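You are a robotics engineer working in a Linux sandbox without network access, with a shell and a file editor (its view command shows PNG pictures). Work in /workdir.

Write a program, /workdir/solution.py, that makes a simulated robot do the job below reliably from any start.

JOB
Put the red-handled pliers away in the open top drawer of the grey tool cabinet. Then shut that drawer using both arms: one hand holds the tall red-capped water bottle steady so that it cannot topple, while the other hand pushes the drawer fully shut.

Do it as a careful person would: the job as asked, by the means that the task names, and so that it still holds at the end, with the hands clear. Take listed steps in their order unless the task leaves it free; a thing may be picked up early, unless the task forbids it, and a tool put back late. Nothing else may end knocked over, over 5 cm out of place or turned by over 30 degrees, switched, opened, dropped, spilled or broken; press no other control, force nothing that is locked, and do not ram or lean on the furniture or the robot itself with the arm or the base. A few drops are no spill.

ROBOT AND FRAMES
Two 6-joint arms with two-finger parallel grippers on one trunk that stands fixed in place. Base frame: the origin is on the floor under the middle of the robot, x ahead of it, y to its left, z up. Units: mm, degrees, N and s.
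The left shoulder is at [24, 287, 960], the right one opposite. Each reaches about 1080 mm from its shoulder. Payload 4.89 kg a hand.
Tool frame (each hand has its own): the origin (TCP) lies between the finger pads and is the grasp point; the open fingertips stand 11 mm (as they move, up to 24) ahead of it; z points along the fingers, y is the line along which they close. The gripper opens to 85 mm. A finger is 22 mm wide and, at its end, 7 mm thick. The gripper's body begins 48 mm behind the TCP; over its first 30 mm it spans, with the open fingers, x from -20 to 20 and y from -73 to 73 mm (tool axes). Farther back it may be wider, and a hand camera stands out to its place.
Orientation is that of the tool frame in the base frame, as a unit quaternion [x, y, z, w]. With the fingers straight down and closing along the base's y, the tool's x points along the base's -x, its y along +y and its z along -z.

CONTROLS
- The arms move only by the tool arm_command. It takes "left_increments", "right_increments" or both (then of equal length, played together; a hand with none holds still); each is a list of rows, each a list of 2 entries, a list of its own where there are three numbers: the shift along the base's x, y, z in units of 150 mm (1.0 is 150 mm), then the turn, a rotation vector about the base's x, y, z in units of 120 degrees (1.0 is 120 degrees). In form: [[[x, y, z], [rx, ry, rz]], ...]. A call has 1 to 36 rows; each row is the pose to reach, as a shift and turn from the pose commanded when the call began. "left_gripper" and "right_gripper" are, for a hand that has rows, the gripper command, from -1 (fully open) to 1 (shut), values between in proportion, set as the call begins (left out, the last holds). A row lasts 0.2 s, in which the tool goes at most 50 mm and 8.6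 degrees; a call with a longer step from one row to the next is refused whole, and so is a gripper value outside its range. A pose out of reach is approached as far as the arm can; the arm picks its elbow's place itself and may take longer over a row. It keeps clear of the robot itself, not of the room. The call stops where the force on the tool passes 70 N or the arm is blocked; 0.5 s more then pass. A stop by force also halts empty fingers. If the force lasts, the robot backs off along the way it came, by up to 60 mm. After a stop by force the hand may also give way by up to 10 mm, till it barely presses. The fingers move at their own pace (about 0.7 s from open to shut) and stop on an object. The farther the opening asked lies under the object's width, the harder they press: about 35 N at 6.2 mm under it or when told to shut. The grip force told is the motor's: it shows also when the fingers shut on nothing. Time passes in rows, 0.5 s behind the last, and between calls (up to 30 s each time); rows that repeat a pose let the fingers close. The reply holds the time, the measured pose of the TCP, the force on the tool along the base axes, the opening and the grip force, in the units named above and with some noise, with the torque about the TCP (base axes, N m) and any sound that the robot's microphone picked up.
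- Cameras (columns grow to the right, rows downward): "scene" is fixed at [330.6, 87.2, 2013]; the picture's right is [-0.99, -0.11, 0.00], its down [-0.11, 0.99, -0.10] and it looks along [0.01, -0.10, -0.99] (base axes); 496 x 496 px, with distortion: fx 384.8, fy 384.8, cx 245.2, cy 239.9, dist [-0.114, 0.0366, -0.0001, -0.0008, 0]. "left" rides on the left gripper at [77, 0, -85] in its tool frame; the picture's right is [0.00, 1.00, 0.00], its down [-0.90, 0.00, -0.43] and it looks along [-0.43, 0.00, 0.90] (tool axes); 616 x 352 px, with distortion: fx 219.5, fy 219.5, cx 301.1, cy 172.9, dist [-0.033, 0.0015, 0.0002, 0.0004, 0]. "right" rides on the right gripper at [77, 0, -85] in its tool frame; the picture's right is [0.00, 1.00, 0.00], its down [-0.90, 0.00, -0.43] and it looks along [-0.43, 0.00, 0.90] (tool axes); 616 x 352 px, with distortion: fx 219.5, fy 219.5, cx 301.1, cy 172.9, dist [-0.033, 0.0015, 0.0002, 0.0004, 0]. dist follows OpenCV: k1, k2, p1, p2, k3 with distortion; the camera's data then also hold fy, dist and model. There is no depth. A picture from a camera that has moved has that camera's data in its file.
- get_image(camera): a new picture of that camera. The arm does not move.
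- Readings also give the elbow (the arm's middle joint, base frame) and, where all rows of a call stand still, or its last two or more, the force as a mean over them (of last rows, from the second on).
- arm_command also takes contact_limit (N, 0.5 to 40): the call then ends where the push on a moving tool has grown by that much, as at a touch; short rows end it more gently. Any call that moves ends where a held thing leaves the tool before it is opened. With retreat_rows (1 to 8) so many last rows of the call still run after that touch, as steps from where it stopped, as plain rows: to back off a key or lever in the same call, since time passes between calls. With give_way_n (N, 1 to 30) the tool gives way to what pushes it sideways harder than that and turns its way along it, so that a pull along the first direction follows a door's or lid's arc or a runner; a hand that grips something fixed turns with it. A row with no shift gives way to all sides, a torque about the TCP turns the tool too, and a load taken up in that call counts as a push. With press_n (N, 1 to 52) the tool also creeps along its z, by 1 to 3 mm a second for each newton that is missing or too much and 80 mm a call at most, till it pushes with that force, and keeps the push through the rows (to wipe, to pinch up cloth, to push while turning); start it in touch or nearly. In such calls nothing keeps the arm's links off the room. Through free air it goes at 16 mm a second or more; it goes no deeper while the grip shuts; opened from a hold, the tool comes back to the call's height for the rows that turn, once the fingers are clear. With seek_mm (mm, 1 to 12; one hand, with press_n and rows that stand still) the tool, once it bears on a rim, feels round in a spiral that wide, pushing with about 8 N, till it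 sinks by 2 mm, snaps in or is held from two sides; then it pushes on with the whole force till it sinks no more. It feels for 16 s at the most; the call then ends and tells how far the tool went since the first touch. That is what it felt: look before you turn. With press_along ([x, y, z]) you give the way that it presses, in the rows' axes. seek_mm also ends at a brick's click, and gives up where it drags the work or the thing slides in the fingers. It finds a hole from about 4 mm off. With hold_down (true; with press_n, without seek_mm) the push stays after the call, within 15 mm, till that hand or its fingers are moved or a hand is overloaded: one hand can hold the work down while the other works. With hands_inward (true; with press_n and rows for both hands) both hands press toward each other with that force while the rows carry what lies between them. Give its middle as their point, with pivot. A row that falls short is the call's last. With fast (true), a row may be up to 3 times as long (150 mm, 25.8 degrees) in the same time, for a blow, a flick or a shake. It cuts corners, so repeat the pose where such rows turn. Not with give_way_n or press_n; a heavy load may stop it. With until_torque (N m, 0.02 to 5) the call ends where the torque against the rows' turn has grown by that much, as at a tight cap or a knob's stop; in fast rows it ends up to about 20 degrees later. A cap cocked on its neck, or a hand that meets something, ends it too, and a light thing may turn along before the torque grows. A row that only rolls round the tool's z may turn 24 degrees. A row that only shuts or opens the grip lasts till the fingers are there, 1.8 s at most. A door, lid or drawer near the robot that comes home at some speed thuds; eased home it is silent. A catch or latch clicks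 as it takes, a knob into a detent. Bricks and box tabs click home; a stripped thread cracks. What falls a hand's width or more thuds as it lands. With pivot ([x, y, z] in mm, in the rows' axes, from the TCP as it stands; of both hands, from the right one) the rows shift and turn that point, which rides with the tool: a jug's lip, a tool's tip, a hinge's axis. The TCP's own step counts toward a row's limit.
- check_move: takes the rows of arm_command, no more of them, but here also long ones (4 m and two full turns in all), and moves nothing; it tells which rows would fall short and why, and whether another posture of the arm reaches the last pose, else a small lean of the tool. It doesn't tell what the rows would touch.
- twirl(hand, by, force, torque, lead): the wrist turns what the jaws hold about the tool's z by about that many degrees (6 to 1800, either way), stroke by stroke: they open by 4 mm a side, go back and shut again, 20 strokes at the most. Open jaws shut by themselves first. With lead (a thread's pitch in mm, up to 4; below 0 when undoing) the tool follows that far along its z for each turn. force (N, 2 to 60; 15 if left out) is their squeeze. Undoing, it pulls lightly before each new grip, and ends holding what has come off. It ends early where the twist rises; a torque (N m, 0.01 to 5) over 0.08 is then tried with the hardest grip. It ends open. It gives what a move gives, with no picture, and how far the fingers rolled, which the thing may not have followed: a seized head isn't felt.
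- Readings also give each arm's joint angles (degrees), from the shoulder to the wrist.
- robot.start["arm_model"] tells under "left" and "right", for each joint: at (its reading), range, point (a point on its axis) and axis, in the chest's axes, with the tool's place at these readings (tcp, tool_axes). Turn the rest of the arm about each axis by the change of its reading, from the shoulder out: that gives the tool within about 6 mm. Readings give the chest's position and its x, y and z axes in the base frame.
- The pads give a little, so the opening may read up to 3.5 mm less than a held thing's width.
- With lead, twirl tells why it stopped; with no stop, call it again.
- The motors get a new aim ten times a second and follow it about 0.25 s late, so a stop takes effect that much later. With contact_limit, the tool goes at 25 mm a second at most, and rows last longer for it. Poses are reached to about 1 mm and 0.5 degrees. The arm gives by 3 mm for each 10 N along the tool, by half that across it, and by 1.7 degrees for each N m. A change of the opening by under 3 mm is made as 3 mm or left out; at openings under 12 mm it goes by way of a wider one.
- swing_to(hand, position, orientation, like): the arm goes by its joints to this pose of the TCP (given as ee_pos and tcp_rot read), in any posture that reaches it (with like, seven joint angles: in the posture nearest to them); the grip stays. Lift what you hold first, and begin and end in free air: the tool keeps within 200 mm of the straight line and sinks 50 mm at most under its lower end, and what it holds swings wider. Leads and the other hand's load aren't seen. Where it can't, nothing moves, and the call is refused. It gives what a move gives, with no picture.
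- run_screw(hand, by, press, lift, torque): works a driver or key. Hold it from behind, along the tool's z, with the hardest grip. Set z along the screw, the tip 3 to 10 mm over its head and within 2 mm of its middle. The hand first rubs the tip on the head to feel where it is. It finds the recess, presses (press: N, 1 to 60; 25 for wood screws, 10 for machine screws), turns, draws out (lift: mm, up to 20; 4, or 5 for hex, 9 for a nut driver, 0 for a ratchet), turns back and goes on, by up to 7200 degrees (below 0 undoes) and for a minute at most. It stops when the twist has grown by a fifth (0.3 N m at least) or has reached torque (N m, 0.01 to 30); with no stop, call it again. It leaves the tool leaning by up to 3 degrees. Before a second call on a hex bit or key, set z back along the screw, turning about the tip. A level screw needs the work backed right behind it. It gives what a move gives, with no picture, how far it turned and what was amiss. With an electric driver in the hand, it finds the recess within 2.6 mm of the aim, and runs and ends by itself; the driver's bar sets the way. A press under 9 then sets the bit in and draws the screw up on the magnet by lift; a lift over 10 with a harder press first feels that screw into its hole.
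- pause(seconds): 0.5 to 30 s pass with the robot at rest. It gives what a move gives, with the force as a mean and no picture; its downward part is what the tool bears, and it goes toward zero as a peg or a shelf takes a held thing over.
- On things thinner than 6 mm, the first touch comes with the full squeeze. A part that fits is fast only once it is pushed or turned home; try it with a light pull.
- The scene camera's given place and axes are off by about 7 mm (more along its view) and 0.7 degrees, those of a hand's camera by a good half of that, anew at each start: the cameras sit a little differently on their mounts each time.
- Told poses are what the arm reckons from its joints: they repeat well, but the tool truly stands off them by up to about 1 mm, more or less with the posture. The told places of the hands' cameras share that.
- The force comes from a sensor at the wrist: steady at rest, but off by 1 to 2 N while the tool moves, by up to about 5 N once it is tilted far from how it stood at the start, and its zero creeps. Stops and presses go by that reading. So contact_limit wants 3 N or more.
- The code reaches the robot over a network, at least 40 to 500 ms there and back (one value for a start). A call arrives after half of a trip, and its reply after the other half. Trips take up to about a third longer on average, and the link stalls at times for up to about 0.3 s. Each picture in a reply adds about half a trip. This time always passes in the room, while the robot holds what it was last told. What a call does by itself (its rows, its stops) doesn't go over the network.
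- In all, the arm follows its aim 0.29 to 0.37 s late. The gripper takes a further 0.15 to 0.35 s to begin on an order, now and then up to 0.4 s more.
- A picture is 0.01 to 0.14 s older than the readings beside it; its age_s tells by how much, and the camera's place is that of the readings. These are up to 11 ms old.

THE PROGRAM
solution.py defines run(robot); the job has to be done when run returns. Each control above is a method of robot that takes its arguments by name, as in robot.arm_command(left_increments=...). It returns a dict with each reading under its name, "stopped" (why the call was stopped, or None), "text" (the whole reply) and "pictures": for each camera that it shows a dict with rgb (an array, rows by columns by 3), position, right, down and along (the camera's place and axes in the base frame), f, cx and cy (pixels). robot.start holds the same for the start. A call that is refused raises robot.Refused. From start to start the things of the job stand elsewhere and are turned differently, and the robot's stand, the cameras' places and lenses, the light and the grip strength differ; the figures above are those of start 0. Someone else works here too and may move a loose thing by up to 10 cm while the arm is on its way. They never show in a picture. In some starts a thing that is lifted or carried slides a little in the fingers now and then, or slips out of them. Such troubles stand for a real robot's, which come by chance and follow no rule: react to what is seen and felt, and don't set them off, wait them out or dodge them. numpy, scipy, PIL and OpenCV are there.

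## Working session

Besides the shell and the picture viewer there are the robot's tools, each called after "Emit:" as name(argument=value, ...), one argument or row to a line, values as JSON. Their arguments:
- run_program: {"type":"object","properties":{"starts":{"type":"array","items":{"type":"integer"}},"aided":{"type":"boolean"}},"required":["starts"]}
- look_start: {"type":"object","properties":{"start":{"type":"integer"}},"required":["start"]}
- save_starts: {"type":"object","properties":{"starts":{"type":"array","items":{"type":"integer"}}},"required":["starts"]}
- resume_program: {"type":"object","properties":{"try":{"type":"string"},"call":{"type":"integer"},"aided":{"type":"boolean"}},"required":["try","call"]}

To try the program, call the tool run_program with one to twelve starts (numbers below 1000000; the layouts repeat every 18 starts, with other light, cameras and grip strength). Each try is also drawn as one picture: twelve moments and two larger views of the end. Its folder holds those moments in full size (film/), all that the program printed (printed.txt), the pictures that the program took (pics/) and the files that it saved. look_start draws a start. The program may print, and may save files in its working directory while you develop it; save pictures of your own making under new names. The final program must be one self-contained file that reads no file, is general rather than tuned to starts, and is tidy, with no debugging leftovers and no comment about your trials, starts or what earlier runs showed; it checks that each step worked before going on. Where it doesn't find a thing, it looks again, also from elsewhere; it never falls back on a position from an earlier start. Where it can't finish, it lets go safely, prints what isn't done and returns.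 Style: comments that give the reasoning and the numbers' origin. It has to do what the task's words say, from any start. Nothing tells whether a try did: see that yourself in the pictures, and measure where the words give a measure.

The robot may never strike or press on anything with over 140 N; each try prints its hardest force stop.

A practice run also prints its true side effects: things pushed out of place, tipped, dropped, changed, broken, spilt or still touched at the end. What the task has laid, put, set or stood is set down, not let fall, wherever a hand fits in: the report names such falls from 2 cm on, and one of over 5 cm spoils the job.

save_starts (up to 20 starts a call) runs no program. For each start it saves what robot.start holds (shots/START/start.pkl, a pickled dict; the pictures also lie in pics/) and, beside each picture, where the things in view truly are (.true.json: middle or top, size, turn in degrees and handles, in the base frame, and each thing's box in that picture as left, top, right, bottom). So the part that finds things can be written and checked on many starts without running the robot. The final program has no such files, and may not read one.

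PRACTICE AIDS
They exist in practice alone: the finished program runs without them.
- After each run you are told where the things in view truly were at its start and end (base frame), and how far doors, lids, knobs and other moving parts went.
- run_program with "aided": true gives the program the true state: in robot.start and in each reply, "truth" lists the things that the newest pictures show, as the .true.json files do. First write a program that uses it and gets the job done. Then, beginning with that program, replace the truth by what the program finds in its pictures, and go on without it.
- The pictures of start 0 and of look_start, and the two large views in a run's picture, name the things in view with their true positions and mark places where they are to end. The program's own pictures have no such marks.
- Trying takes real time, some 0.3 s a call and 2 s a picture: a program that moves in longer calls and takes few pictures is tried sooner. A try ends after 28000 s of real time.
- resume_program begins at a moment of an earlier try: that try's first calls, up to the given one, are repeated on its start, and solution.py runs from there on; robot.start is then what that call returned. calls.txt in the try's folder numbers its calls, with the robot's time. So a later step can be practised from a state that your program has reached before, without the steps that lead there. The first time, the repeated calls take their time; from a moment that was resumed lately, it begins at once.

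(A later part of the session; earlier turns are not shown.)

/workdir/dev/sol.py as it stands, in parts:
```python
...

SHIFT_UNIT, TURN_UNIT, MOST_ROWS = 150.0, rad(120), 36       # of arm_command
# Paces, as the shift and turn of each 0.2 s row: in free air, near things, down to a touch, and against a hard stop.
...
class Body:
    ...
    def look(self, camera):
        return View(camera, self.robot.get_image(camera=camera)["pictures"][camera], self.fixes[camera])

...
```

Emit:
run_program(
  starts=[3018,3019,3020,3021,3022,3023,3026,3027,3032,3037,3038,3041],
)

```text
start 3018: the program ran to its end; ended at 136 s after 58 calls; force stops 0; side effects: none; picture: runs/034_start3018/film.png
truly, at the start (base frame, mm): pliers middle [851.0, 139.0, 968.0], turned 96.0 degrees; top tool cabinet drawer inside top [626.0, 100.0, 852.0], turned -90.0 degrees; deionized water bottle middle [762.0, -119.0, 1081.0], turned 146.0 degrees; top tool cabinet drawer middle [536.0, 100.0, 872.0], slid to 250.0 (shut 0.0, open 375.0); lid middle [762.0, -119.0, 1195.0], turned 146.0 degrees
truly, at the end (base frame, mm): deionized water bottle middle [762.0, -119.0, 1081.0], turned 146.0 degrees; top tool cabinet drawer middle [786.0, 100.0, 872.0], slid to -0.0 (shut 0.0, open 375.0); lid middle [762.0, -119.0, 1195.0], turned 146.0 degrees
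truly, parts that move: top tool cabinet drawer slides from 0 (shut) to 375 (open) mm: 250 at the start, 0 to 250 on the way, -0 at the end; second tool cabinet drawer slides from 0 (shut) to 375 (open) mm: 0 at the start, 0 to 0 on the way, 0 at the end; third tool cabinet drawer slides from 0 (shut) to 375 (open) mm: 0 at the start, 0 to 0 on the way, 0 at the end; fourth tool cabinet drawer slides from 0 (shut) to 375 (open) mm: 0 at the start, 0 to 0 on the way, 0 at the end
Done: the pliers are in the drawer, and it was shut while the bottle was held.

start 3019: the program ran to its end; ended at 124 s after 59 calls; force stops 0; side effects: none; picture: runs/034_start3019/film.png
truly, at the start (base frame, mm): pliers middle [880.0, -120.0, 968.0], turned -98.0 degrees; top tool cabinet drawer inside top [655.0, -19.0, 852.0], turned -135.0 degrees; deionized water bottle middle [580.0, -305.0, 1081.0], turned -132.0 degrees; top tool cabinet drawer middle [591.0, 45.0, 872.0], slid to 250.0 (shut 0.0, open 375.0); lid middle [580.0, -305.0, 1195.0], turned -132.0 degrees
truly, at the end (base frame, mm): deionized water bottle middle [580.0, -305.0, 1081.0], turned -132.0 degrees; top tool cabinet drawer middle [768.0, -132.0, 872.0], slid to -0.0 (shut 0.0, open 375.0); lid middle [580.0, -305.0, 1195.0], turned -132.0 degrees
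truly, parts that move: top tool cabinet drawer slides from 0 (shut) to 375 (open) mm: 250 at the start, 0 to 250 on the way, -0 at the end; second tool cabinet drawer slides from 0 (shut) to 375 (open) mm: 0 at the start, 0 to 0 on the way, 0 at the end; third tool cabinet drawer slides from 0 (shut) to 375 (open) mm: 0 at the start, 0 to 0 on the way, 0 at the end; fourth tool cabinet drawer slides from 0 (shut) to 375 (open) mm: 0 at the start, 0 to 0 on the way, 0 at the end
Done: the pliers are in the drawer, and it was shut while the bottle was held.

start 3020: the program ran to its end; ended at 159 s after 75 calls; force stops 0; side effects: none; picture: runs/034_start3020/film.png
truly, at the start (base frame, mm): pliers middle [938.0, -58.0, 968.0], turned -6.0 degrees; top tool cabinet drawer inside top [655.0, -19.0, 852.0], turned -135.0 degrees; deionized water bottle middle [788.0, -306.0, 1081.0], turned 103.0 degrees; top tool cabinet drawer middle [591.0, 45.0, 872.0], slid to 250.0 (shut 0.0, open 375.0); lid middle [788.0, -306.0, 1195.0], turned 103.0 degrees
truly, at the end (base frame, mm): deionized water bottle middle [789.0, -307.0, 1081.0], turned 103.0 degrees; top tool cabinet drawer middle [768.0, -132.0, 872.0], slid to -0.0 (shut 0.0, open 375.0)
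truly, parts that move: top tool cabinet drawer slides from 0 (shut) to 375 (open) mm: 250 at the start, 0 to 250 on the way, -0 at the end; second tool cabinet drawer slides from 0 (shut) to 375 (open) mm: 0 at the start, 0 to 0 on the way, 0 at the end; third tool cabinet drawer slides from 0 (shut) to 375 (open) mm: 0 at the start, 0 to 0 on the way, 0 at the end
The pliers slipped out of the fingers and fell; looking for them.
Done: the pliers are in the drawer, and it was shut while the bottle was held.

start 3021: the program ran to its end; ended at 122 s after 58 calls; force stops 0; side effects: none; picture: runs/034_start3021/film.png
truly, at the start (base frame, mm): pliers middle [577.0, 188.0, 968.0], turned -14.0 degrees; top tool cabinet drawer inside top [584.0, 18.0, 852.0], turned -45.0 degrees; deionized water bottle middle [911.0, 114.0, 1081.0], turned 89.0 degrees; top tool cabinet drawer middle [521.0, -45.0, 872.0], slid to 250.0 (shut 0.0, open 375.0)
truly, at the end (base frame, mm): deionized water bottle middle [912.0, 113.0, 1081.0], turned 88.0 degrees; top tool cabinet drawer middle [697.0, 132.0, 872.0], slid to -0.0 (shut 0.0, open 375.0)
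truly, parts that move: top tool cabinet drawer slides from 0 (shut) to 375 (open) mm: 250 at the start, 0 to 250 on the way, -0 at the end; second tool cabinet drawer slides from 0 (shut) to 375 (open) mm: 0 at the start, 0 to 0 on the way, 0 at the end; third tool cabinet drawer slides from 0 (shut) to 375 (open) mm: 0 at the start, 0 to 0 on the way, 0 at the end
Done: the pliers are in the drawer, and it was shut while the bottle was held.

start 3022: the program ran to its end; ended at 120 s after 58 calls; force stops 0; side effects: none; picture: runs/034_start3022/film.png
truly, at the start (base frame, mm): pliers middle [799.0, -98.0, 968.0], turned 180.0 degrees; top tool cabinet drawer inside top [655.0, -19.0, 852.0], turned -135.0 degrees; deionized water bottle middle [776.0, -341.0, 1081.0], turned -36.0 degrees; top tool cabinet drawer middle [591.0, 45.0, 872.0], slid to 250.0 (shut 0.0, open 375.0); lid middle [776.0, -341.0, 1195.0], turned -36.0 degrees
truly, at the end (base frame, mm): deionized water bottle middle [777.0, -341.0, 1081.0], turned -36.0 degrees; top tool cabinet drawer middle [768.0, -132.0, 872.0], slid to -0.0 (shut 0.0, open 375.0)
truly, parts that move: top tool cabinet drawer slides from 0 (shut) to 375 (open) mm: 250 at the start, 0 to 250 on the way, -0 at the end; second tool cabinet drawer slides from 0 (shut) to 375 (open) mm: 0 at the start, 0 to 0 on the way, 0 at the end; third tool cabinet drawer slides from 0 (shut) to 375 (open) mm: 0 at the start, 0 to 0 on the way, 0 at the end; fourth tool cabinet drawer slides from 0 (shut) to 375 (open) mm: 0 at the start, 0 to 0 on the way, 0 at the end
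Done: the pliers are in the drawer, and it was shut while the bottle was held.

start 3023: the program ran to its end; ended at 122 s after 58 calls; force stops 0; side effects: none; picture: runs/034_start3023/film.png
truly, at the start (base frame, mm): pliers middle [691.0, 88.0, 968.0], turned -93.0 degrees; top tool cabinet drawer inside top [426.0, -100.0, 852.0], turned -90.0 degrees; deionized water bottle middle [674.0, -158.0, 1081.0], turned -179.0 degrees; top tool cabinet drawer middle [336.0, -100.0, 872.0], slid to 250.0 (shut 0.0, open 375.0); lid middle [674.0, -158.0, 1195.0], turned -179.0 degrees; marker pen middle [750.0, 31.0, 969.0], turned 90.0 degrees
truly, at the end (base frame, mm): deionized water bottle middle [674.0, -158.0, 1081.0], turned -179.0 degrees; top tool cabinet drawer middle [586.0, -100.0, 872.0], slid to -0.0 (shut 0.0, open 375.0); lid middle [674.0, -158.0, 1195.0], turned -179.0 degrees
truly, parts that move: top tool cabinet drawer slides from 0 (shut) to 375 (open) mm: 250 at the start, 0 to 250 on the way, -0 at the end; second tool cabinet drawer slides from 0 (shut) to 375 (open) mm: 0 at the start, 0 to 0 on the way, 0 at the end; third tool cabinet drawer slides from 0 (shut) to 375 (open) mm: 0 at the start, 0 to 0 on the way, 0 at the end; fourth tool cabinet drawer slides from 0 (shut) to 375 (open) mm: 0 at the start, 0 to 0 on the way, 0 at the end
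Done: the pliers are in the drawer, and it was shut while the bottle was held.

start 3026: the program ran to its end; ended at 165 s after 76 calls; force stops 0; side effects: none; picture: runs/034_start3026/film.png
truly, at the start (base frame, mm): pliers middle [921.0, -36.0, 968.0], turned 48.0 degrees; top tool cabinet drawer inside top [619.0, 17.0, 852.0], turned -135.0 degrees; deionized water bottle middle [789.0, -225.0, 1081.0], turned 6.0 degrees; top tool cabinet drawer middle [556.0, 80.0, 872.0], slid to 250.0 (shut 0.0, open 375.0); lid middle [789.0, -225.0, 1195.0], turned 6.0 degrees
truly, at the end (base frame, mm): deionized water bottle middle [789.0, -225.0, 1081.0], turned 7.0 degrees; top tool cabinet drawer middle [733.0, -96.0, 872.0], slid to -0.0 (shut 0.0, open 375.0)
truly, parts that move: top tool cabinet drawer slides from 0 (shut) to 375 (open) mm: 250 at the start, 0 to 250 on the way, -0 at the end; second tool cabinet drawer slides from 0 (shut) to 375 (open) mm: 0 at the start, 0 to 0 on the way, 0 at the end; third tool cabinet drawer slides from 0 (shut) to 375 (open) mm: 0 at the start, 0 to 0 on the way, 0 at the end; fourth tool cabinet drawer slides from 0 (shut) to 375 (open) mm: 0 at the start, 0 to 0 on the way, 0 at the end
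Done: the pliers are in the drawer, and it was shut while the bottle was held.

start 3027: the program ran to its end; ended at 189 s after 76 calls; force stops 0; side effects: none; picture: runs/034_start3027/film.png
truly, at the start (base frame, mm): pliers middle [796.0, -234.0, 968.0], turned 61.0 degrees; top tool cabinet drawer inside top [619.0, 17.0, 852.0], turned -135.0 degrees; deionized water bottle middle [696.0, -351.0, 1081.0], turned 160.0 degrees; top tool cabinet drawer middle [556.0, 80.0, 872.0], slid to 250.0 (shut 0.0, open 375.0); lid middle [696.0, -351.0, 1195.0], turned 160.0 degrees
truly, at the end (base frame, mm): deionized water bottle middle [696.0, -351.0, 1081.0], turned 161.0 degrees; top tool cabinet drawer middle [733.0, -96.0, 872.0], slid to -0.0 (shut 0.0, open 375.0); lid middle [696.0, -351.0, 1195.0], turned 161.0 degrees
truly, parts that move: top tool cabinet drawer slides from 0 (shut) to 375 (open) mm: 250 at the start, 0 to 250 on the way, -0 at the end; second tool cabinet drawer slides from 0 (shut) to 375 (open) mm: 0 at the start, 0 to 0 on the way, 0 at the end; third tool cabinet drawer slides from 0 (shut) to 375 (open) mm: 0 at the start, 0 to 0 on the way, 0 at the end; fourth tool cabinet drawer slides from 0 (shut) to 375 (open) mm: 0 at the start, 0 to 0 on the way, 0 at the end
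Done: the pliers are in the drawer, and it was shut while the bottle was held.

start 3032: the program ran to its end; ended at 184 s after 73 calls; force stops 0; side effects: none; picture: runs/034_start3032/film.png
truly, at the start (base frame, mm): pliers middle [876.0, -230.0, 968.0], turned -83.0 degrees; top tool cabinet drawer inside top [619.0, 17.0, 852.0], turned -135.0 degrees; deionized water bottle middle [662.0, -200.0, 1081.0], turned 130.0 degrees; top tool cabinet drawer middle [556.0, 80.0, 872.0], slid to 250.0 (shut 0.0, open 375.0)
truly, at the end (base frame, mm): deionized water bottle middle [662.0, -199.0, 1081.0], turned 131.0 degrees; top tool cabinet drawer middle [733.0, -96.0, 872.0], slid to -0.0 (shut 0.0, open 375.0); lid middle [662.0, -199.0, 1195.0], turned 131.0 degrees
truly, parts that move: top tool cabinet drawer slides from 0 (shut) to 375 (open) mm: 250 at the start, 0 to 250 on the way, -0 at the end; second tool cabinet drawer slides from 0 (shut) to 375 (open) mm: 0 at the start, 0 to 0 on the way, 0 at the end; third tool cabinet drawer slides from 0 (shut) to 375 (open) mm: 0 at the start, 0 to 0 on the way, 0 at the end; fourth tool cabinet drawer slides from 0 (shut) to 375 (open) mm: 0 at the start, 0 to 0 on the way, 0 at the end
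Done: the pliers are in the drawer, and it was shut while the bottle was held.

start 3037: the program ran to its end; ended at 169 s after 81 calls; force stops 0; side effects: none; picture: runs/034_start3037/film.png
truly, at the start (base frame, mm): pliers middle [880.0, -120.0, 968.0], turned -98.0 degrees; top tool cabinet drawer inside top [655.0, -19.0, 852.0], turned -135.0 degrees; deionized water bottle middle [580.0, -305.0, 1081.0], turned -132.0 degrees; top tool cabinet drawer middle [591.0, 45.0, 872.0], slid to 250.0 (shut 0.0, open 375.0); lid middle [580.0, -305.0, 1195.0], turned -132.0 degrees
truly, at the end (base frame, mm): deionized water bottle middle [581.0, -305.0, 1081.0], turned -132.0 degrees; top tool cabinet drawer middle [768.0, -132.0, 872.0], slid to -0.0 (shut 0.0, open 375.0); lid middle [581.0, -305.0, 1195.0], turned -132.0 degrees
truly, parts that move: top tool cabinet drawer slides from 0 (shut) to 375 (open) mm: 250 at the start, 0 to 250 on the way, -0 at the end; second tool cabinet drawer slides from 0 (shut) to 375 (open) mm: 0 at the start, 0 to 0 on the way, 0 at the end; third tool cabinet drawer slides from 0 (shut) to 375 (open) mm: 0 at the start, 0 to 0 on the way, 0 at the end; fourth tool cabinet drawer slides from 0 (shut) to 375 (open) mm: 0 at the start, 0 to 0 on the way, 0 at the end
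The pliers slipped out of the fingers and fell; looking for them.
Done: the pliers are in the drawer, and it was shut while the bottle was held.

start 3038: the program ran to its end; ended at 160 s after 69 calls; force stops 0; side effects: none; picture: runs/034_start3038/film.png
truly, at the start (base frame, mm): pliers middle [938.0, -58.0, 968.0], turned -6.0 degrees; top tool cabinet drawer inside top [655.0, -19.0, 852.0], turned -135.0 degrees; deionized water bottle middle [788.0, -306.0, 1081.0], turned 103.0 degrees; top tool cabinet drawer middle [591.0, 45.0, 872.0], slid to 250.0 (shut 0.0, open 375.0); lid middle [788.0, -306.0, 1195.0], turned 103.0 degrees
truly, at the end (base frame, mm): deionized water bottle middle [789.0, -307.0, 1081.0], turned 103.0 degrees; top tool cabinet drawer middle [768.0, -132.0, 872.0], slid to -0.0 (shut 0.0, open 375.0)
truly, parts that move: top tool cabinet drawer slides from 0 (shut) to 375 (open) mm: 250 at the start, 0 to 250 on the way, -0 at the end; second tool cabinet drawer slides from 0 (shut) to 375 (open) mm: 0 at the start, 0 to 0 on the way, 0 at the end; third tool cabinet drawer slides from 0 (shut) to 375 (open) mm: 0 at the start, 0 to 0 on the way, 0 at the end; fourth tool cabinet drawer slides from 0 (shut) to 375 (open) mm: 0 at the start, 0 to 0 on the way, 0 at the end
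Done: the pliers are in the drawer, and it was shut while the bottle was held.

start 3041: the program ran to its end; ended at 126 s after 58 calls; force stops 0; side effects: none; picture: runs/034_start3041/film.png
truly, at the start (base frame, mm): pliers middle [691.0, 89.0, 968.0], turned -92.0 degrees; top tool cabinet drawer inside top [426.0, -100.0, 852.0], turned -90.0 degrees; deionized water bottle middle [674.0, -158.0, 1081.0], turned -179.0 degrees; top tool cabinet drawer middle [336.0, -100.0, 872.0], slid to 250.0 (shut 0.0, open 375.0); lid middle [674.0, -158.0, 1195.0], turned -179.0 degrees; marker pen middle [750.0, 31.0, 969.0], turned 90.0 degrees
truly, at the end (base frame, mm): deionized water bottle middle [674.0, -158.0, 1081.0], turned -179.0 degrees; top tool cabinet drawer middle [586.0, -100.0, 872.0], slid to -0.0 (shut 0.0, open 375.0); lid middle [674.0, -158.0, 1195.0], turned -179.0 degrees
truly, parts that move: top tool cabinet drawer slides from 0 (shut) to 375 (open) mm: 250 at the start, 0 to 250 on the way, -0 at the end; second tool cabinet drawer slides from 0 (shut) to 375 (open) mm: 0 at the start, 0 to 0 on the way, 0 at the end; third tool cabinet drawer slides from 0 (shut) to 375 (open) mm: 0 at the start, 0 to 0 on the way, 0 at the end; fourth tool cabinet drawer slides from 0 (shut) to 375 (open) mm: 0 at the start, 0 to 0 on the way, 0 at the end
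Done: the pliers are in the drawer, and it was shut while the bottle was held.
```

```bash
cd /workdir/runs; ls 034_start3020/film | head -20; python - <<'EOF'
from PIL import Image, ImageDraw
import glob,os
D=sorted(glob.glob('033_*')+glob.glob('034_*'))
w=260; cols=6
S=Image.new('RGB',(cols*w,4*w))
for k,d in enumerate(D):
    sc=sorted(glob.glob(d+'/pics/*_scene.png'))
    # scenes: ... survey before the hold, check at the bottle, final survey
    im=Image.open(sc[-3]).convert('RGB').resize((w,w),Image.LANCZOS)
    ImageDraw.Draw(im).text((3,3),d[-4:],fill=(255,255,0))
    S.paste(im,(k%cols*w,k//cols*w))
S.save('/tmp/s2.png')
EOF
```

```text
00_0s.png
01_21s.png
02_27s.png
03_39s.png
04_48s.png
05_61s.png
06_77s.png
07_95s.png
08_105s.png
09_125s.png
10_144s.png
11_159s.png
```

View /tmp/s2.png

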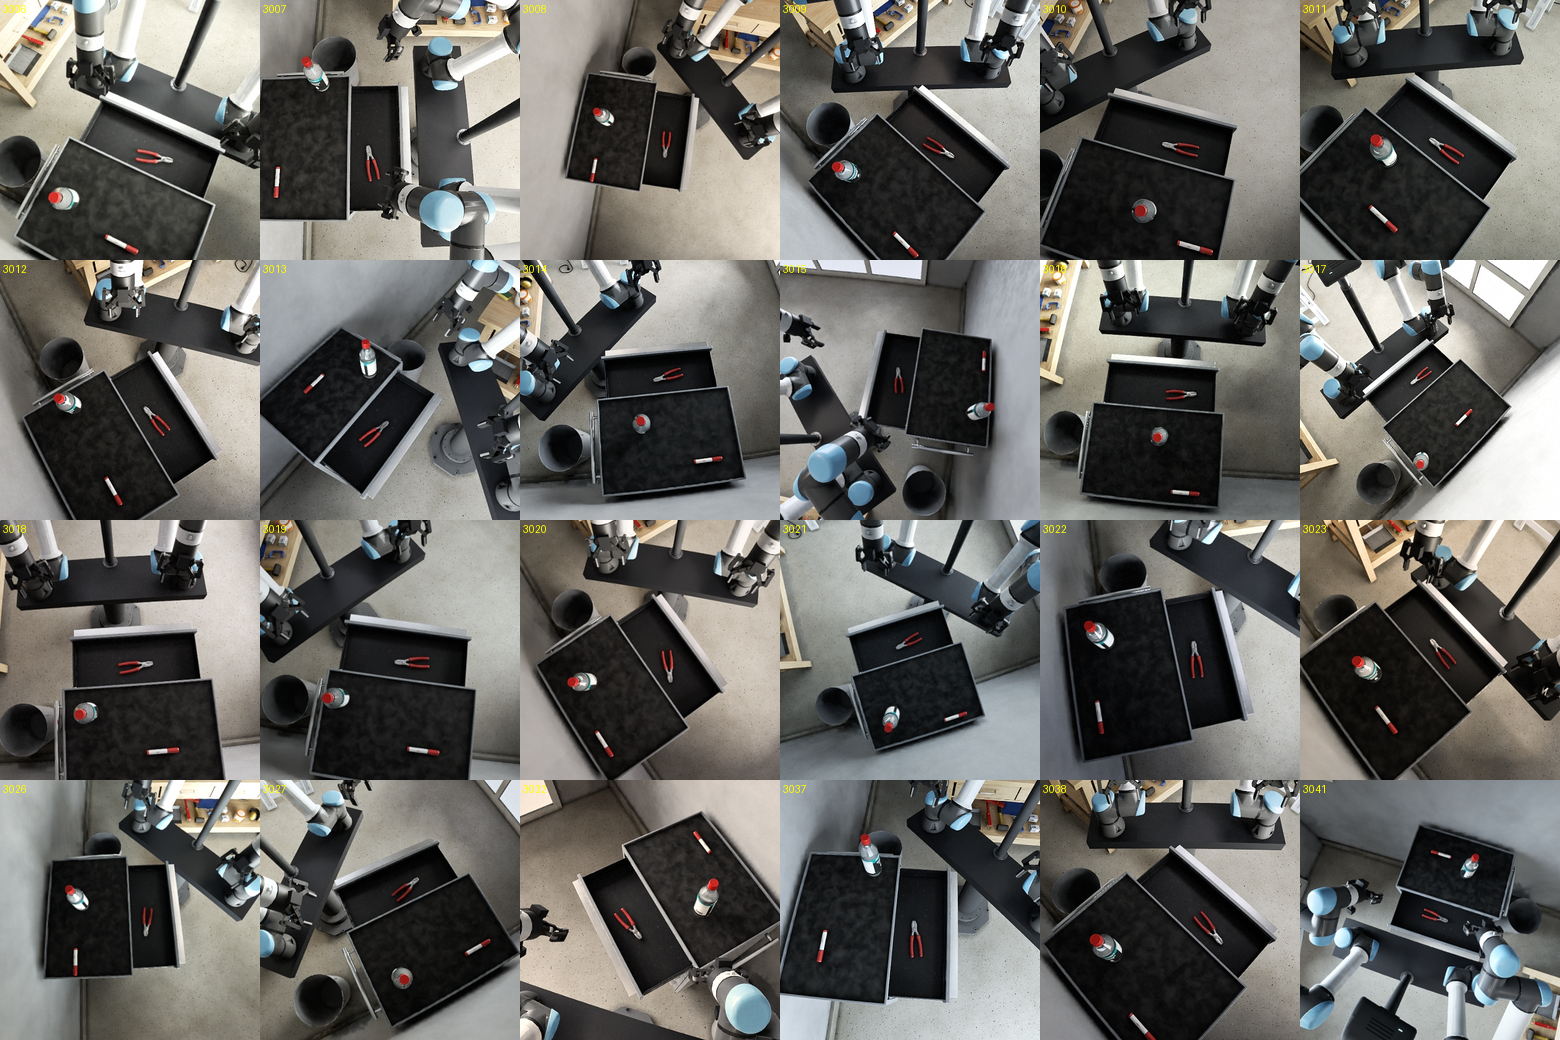

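```bash
cd /workdir/runs; python - <<'EOF'
from PIL import Image, ImageDraw
import glob,os
D=sorted(glob.glob('033_*')+glob.glob('034_*'))
w=260; cols=6
S=Image.new('RGB',(cols*w,4*w))
for k,d in enumerate(D):
    f=sorted(glob.glob(d+'/film/*.png'))[10]
    im=Image.open(f).convert('RGB').resize((w,w),Image.LANCZOS)
    ImageDraw.Draw(im).text((3,3),d[-4:]+' '+os.path.basename(f),fill=(255,255,0))
    S.paste(im,(k%cols*w,k//cols*w))
S.save('/tmp/s3.png')
w=300
rows=[sorted(glob.glob(d+'/pics/*_scene.png')) for d in ('034_start3020','034_start3037')]
S=Image.new('RGB',(6*w,4*w))
for r,row in enumerate(rows):
    for k,f in enumerate(row[1:13]):
        im=Image.open(f).convert('RGB').resize((w,w),Image.LANCZOS)
        ImageDraw.Draw(im).text((3,3),f.split('/')[0][-4:]+' '+os.path.basename(f),fill=(255,255,0))
        S.paste(im,(k%6*w,(2*r+k//6)*w))
S.save('/tmp/s4.png')
EOF
for d in 034_start3020 034_start3037; do echo $d; cut -c1-30 $d/calls.txt | sed -n 8,52p | sed 's/arm_command/A/;s/get_image/I/' | tr '\n' ';'; echo; done
```

```text
034_start3020
8 21.4 s A;9 21.5 s I;10 21.6 s I;11 27.1 s A;12 27.1 s I;13 27.2 s I;14 31.1 s A;15 38.6 s A;16 38.6 s I;17 38.7 s I;18 38.8 s I;19 48.3 s A;20 48.3 s I;21 48.4 s I;22 54.0 s A;23 54.0 s I;24 54.1 s I;25 58.9 s A;26 61.2 s A;27 62.1 s A;28 62.2 s I;29 65.7 s A;30 71.3 s A;31 72.8 s A;32 73.7 s A;33 74.6 s A;34 76.1 s A;35 77.0 s A;36 79.2 s A;37 86.9 s A;38 88.2 s A;39 89.1 s A;40 89.1 s I;41 89.2 s I;42 89.3 s I;43 94.8 s A;44 94.9 s I;45 99.8 s A;46 99.8 s I;47 99.9 s I;48 100.0 s I;49 105.1 s A;50 105.2 s I;51 107.3 s A;52 107.4 s I;
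034_start3037
8 19.8 s A;9 20.0 s I;10 20.3 s I;11 25.9 s A;12 26.1 s I;13 26.4 s I;14 31.2 s A;15 33.4 s A;16 34.3 s A;17 34.5 s I;18 38.2 s A;19 41.0 s A;20 42.0 s A;21 43.0 s A;22 44.8 s A;23 45.8 s A;24 47.3 s A;25 52.9 s A;26 54.2 s A;27 55.2 s A;28 55.4 s I;29 55.7 s I;30 55.9 s I;31 63.9 s A;32 64.1 s I;33 64.4 s I;34 69.8 s A;35 70.0 s I;36 70.3 s I;37 74.9 s A;38 77.2 s A;39 78.2 s A;40 78.3 s I;41 82.0 s A;42 86.7 s A;43 90.0 s A;44 92.7 s A;45 94.1 s A;46 95.0 s A;47 98.6 s A;48 98.7 s I;49 105.5 s A;50 106.9 s A;51 107.9 s A;52 108.0 s I;
```

View /tmp/s3.png

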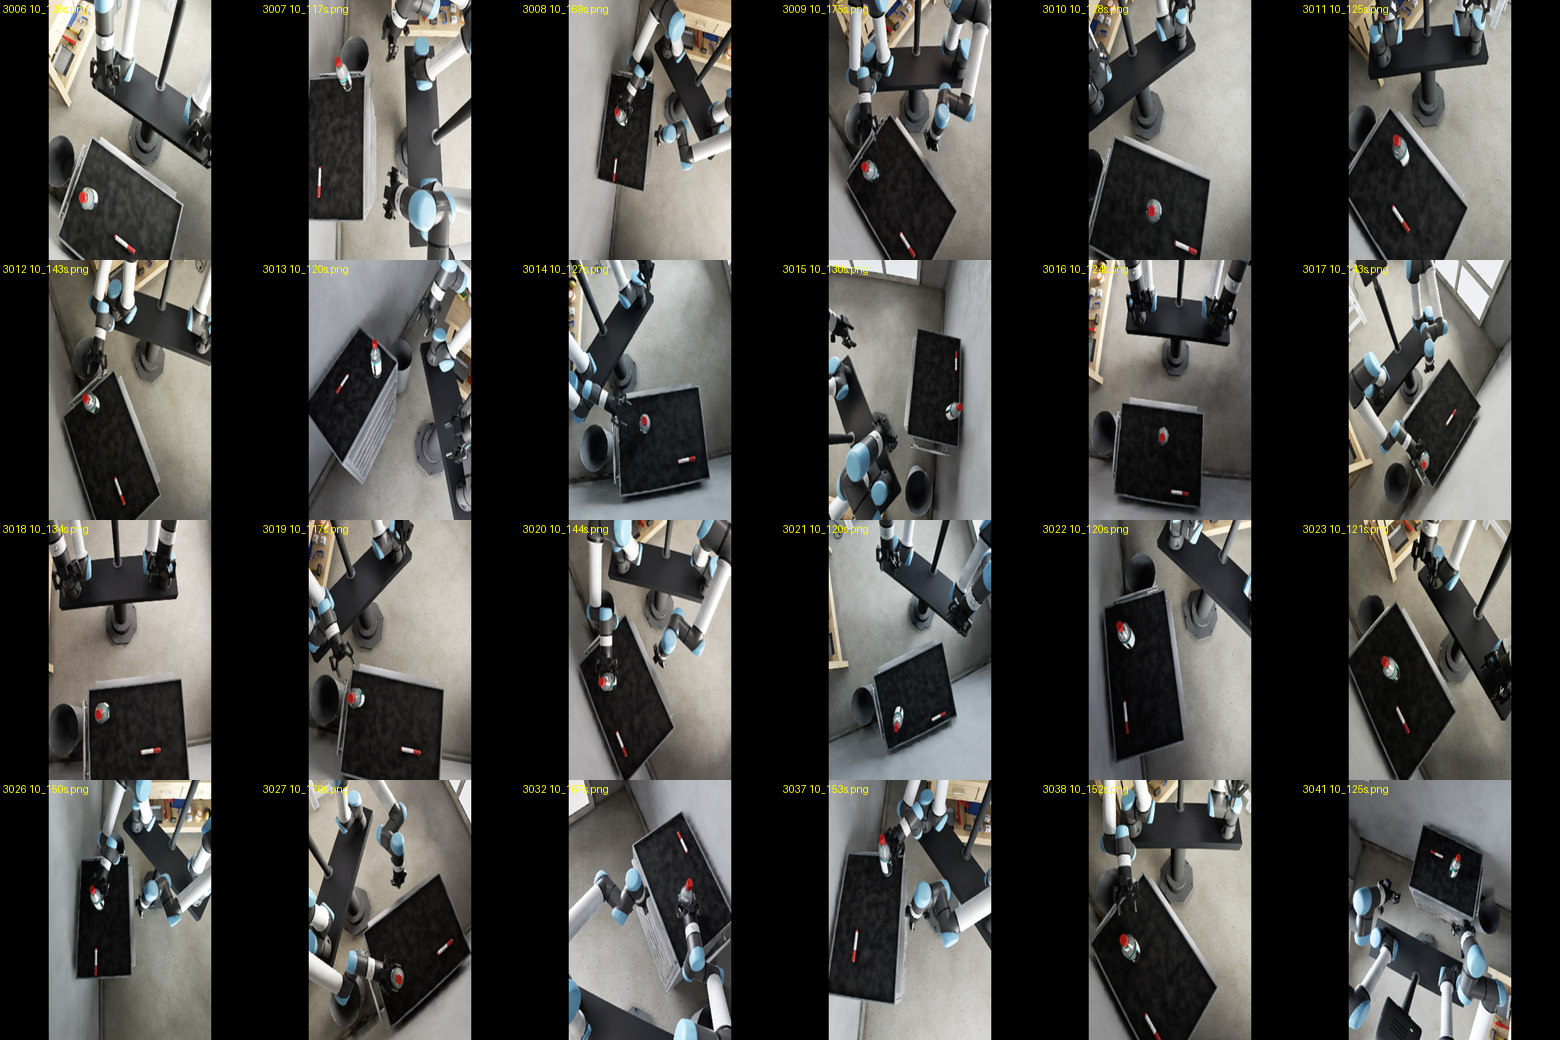

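View /tmp/s4.png

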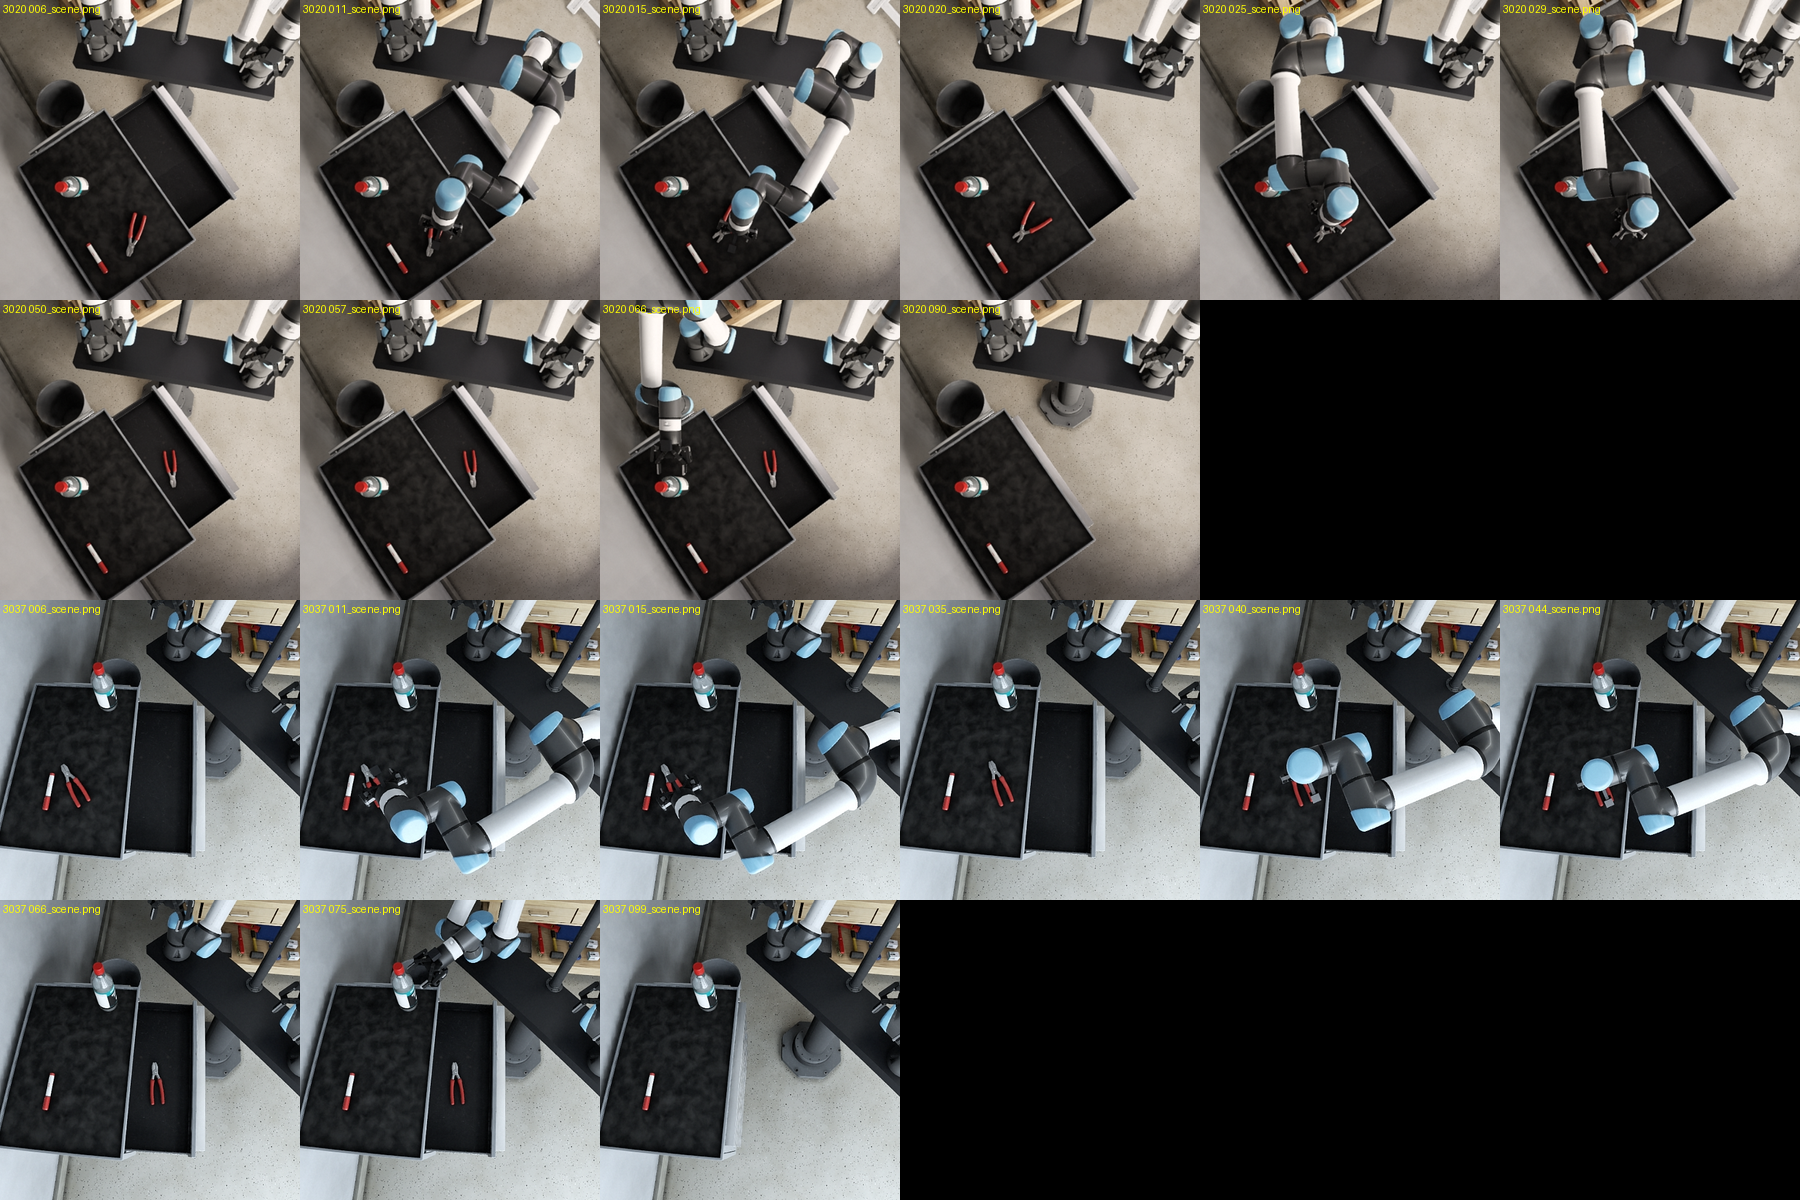

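```bash
cd /workdir/runs; python - <<'EOF'
from PIL import Image, ImageDraw
import glob,os
D=sorted(glob.glob('033_*')+glob.glob('034_*'))
w=260; cols=6
S=Image.new('RGB',(cols*w,4*w))
for k,d in enumerate(D):
    calls=[l.split() for l in open(d+'/calls.txt')]
    # the push ends nine calls before the last (back off, rise, open x2, back out, park x2 + grip x2, 3 pictures)
    t=float(calls[-14][1])
    F=sorted(glob.glob(d+'/film/*.png'),key=lambda f:abs(float(os.path.basename(f)[3:-5])-t+2))
    im=Image.open(F[0]).convert('RGB'); W,H=im.size; im=im.crop(((W-H)//2,0,(W+H)//2,H)).resize((w,w),Image.LANCZOS)
    ImageDraw.Draw(im).text((3,3),d[-4:]+' '+os.path.basename(F[0])+' push end %d'%t,fill=(255,255,0))
    S.paste(im,(k%cols*w,k//cols*w))
S.save('/tmp/s3.png')
EOF
```

```text
(no output)
```

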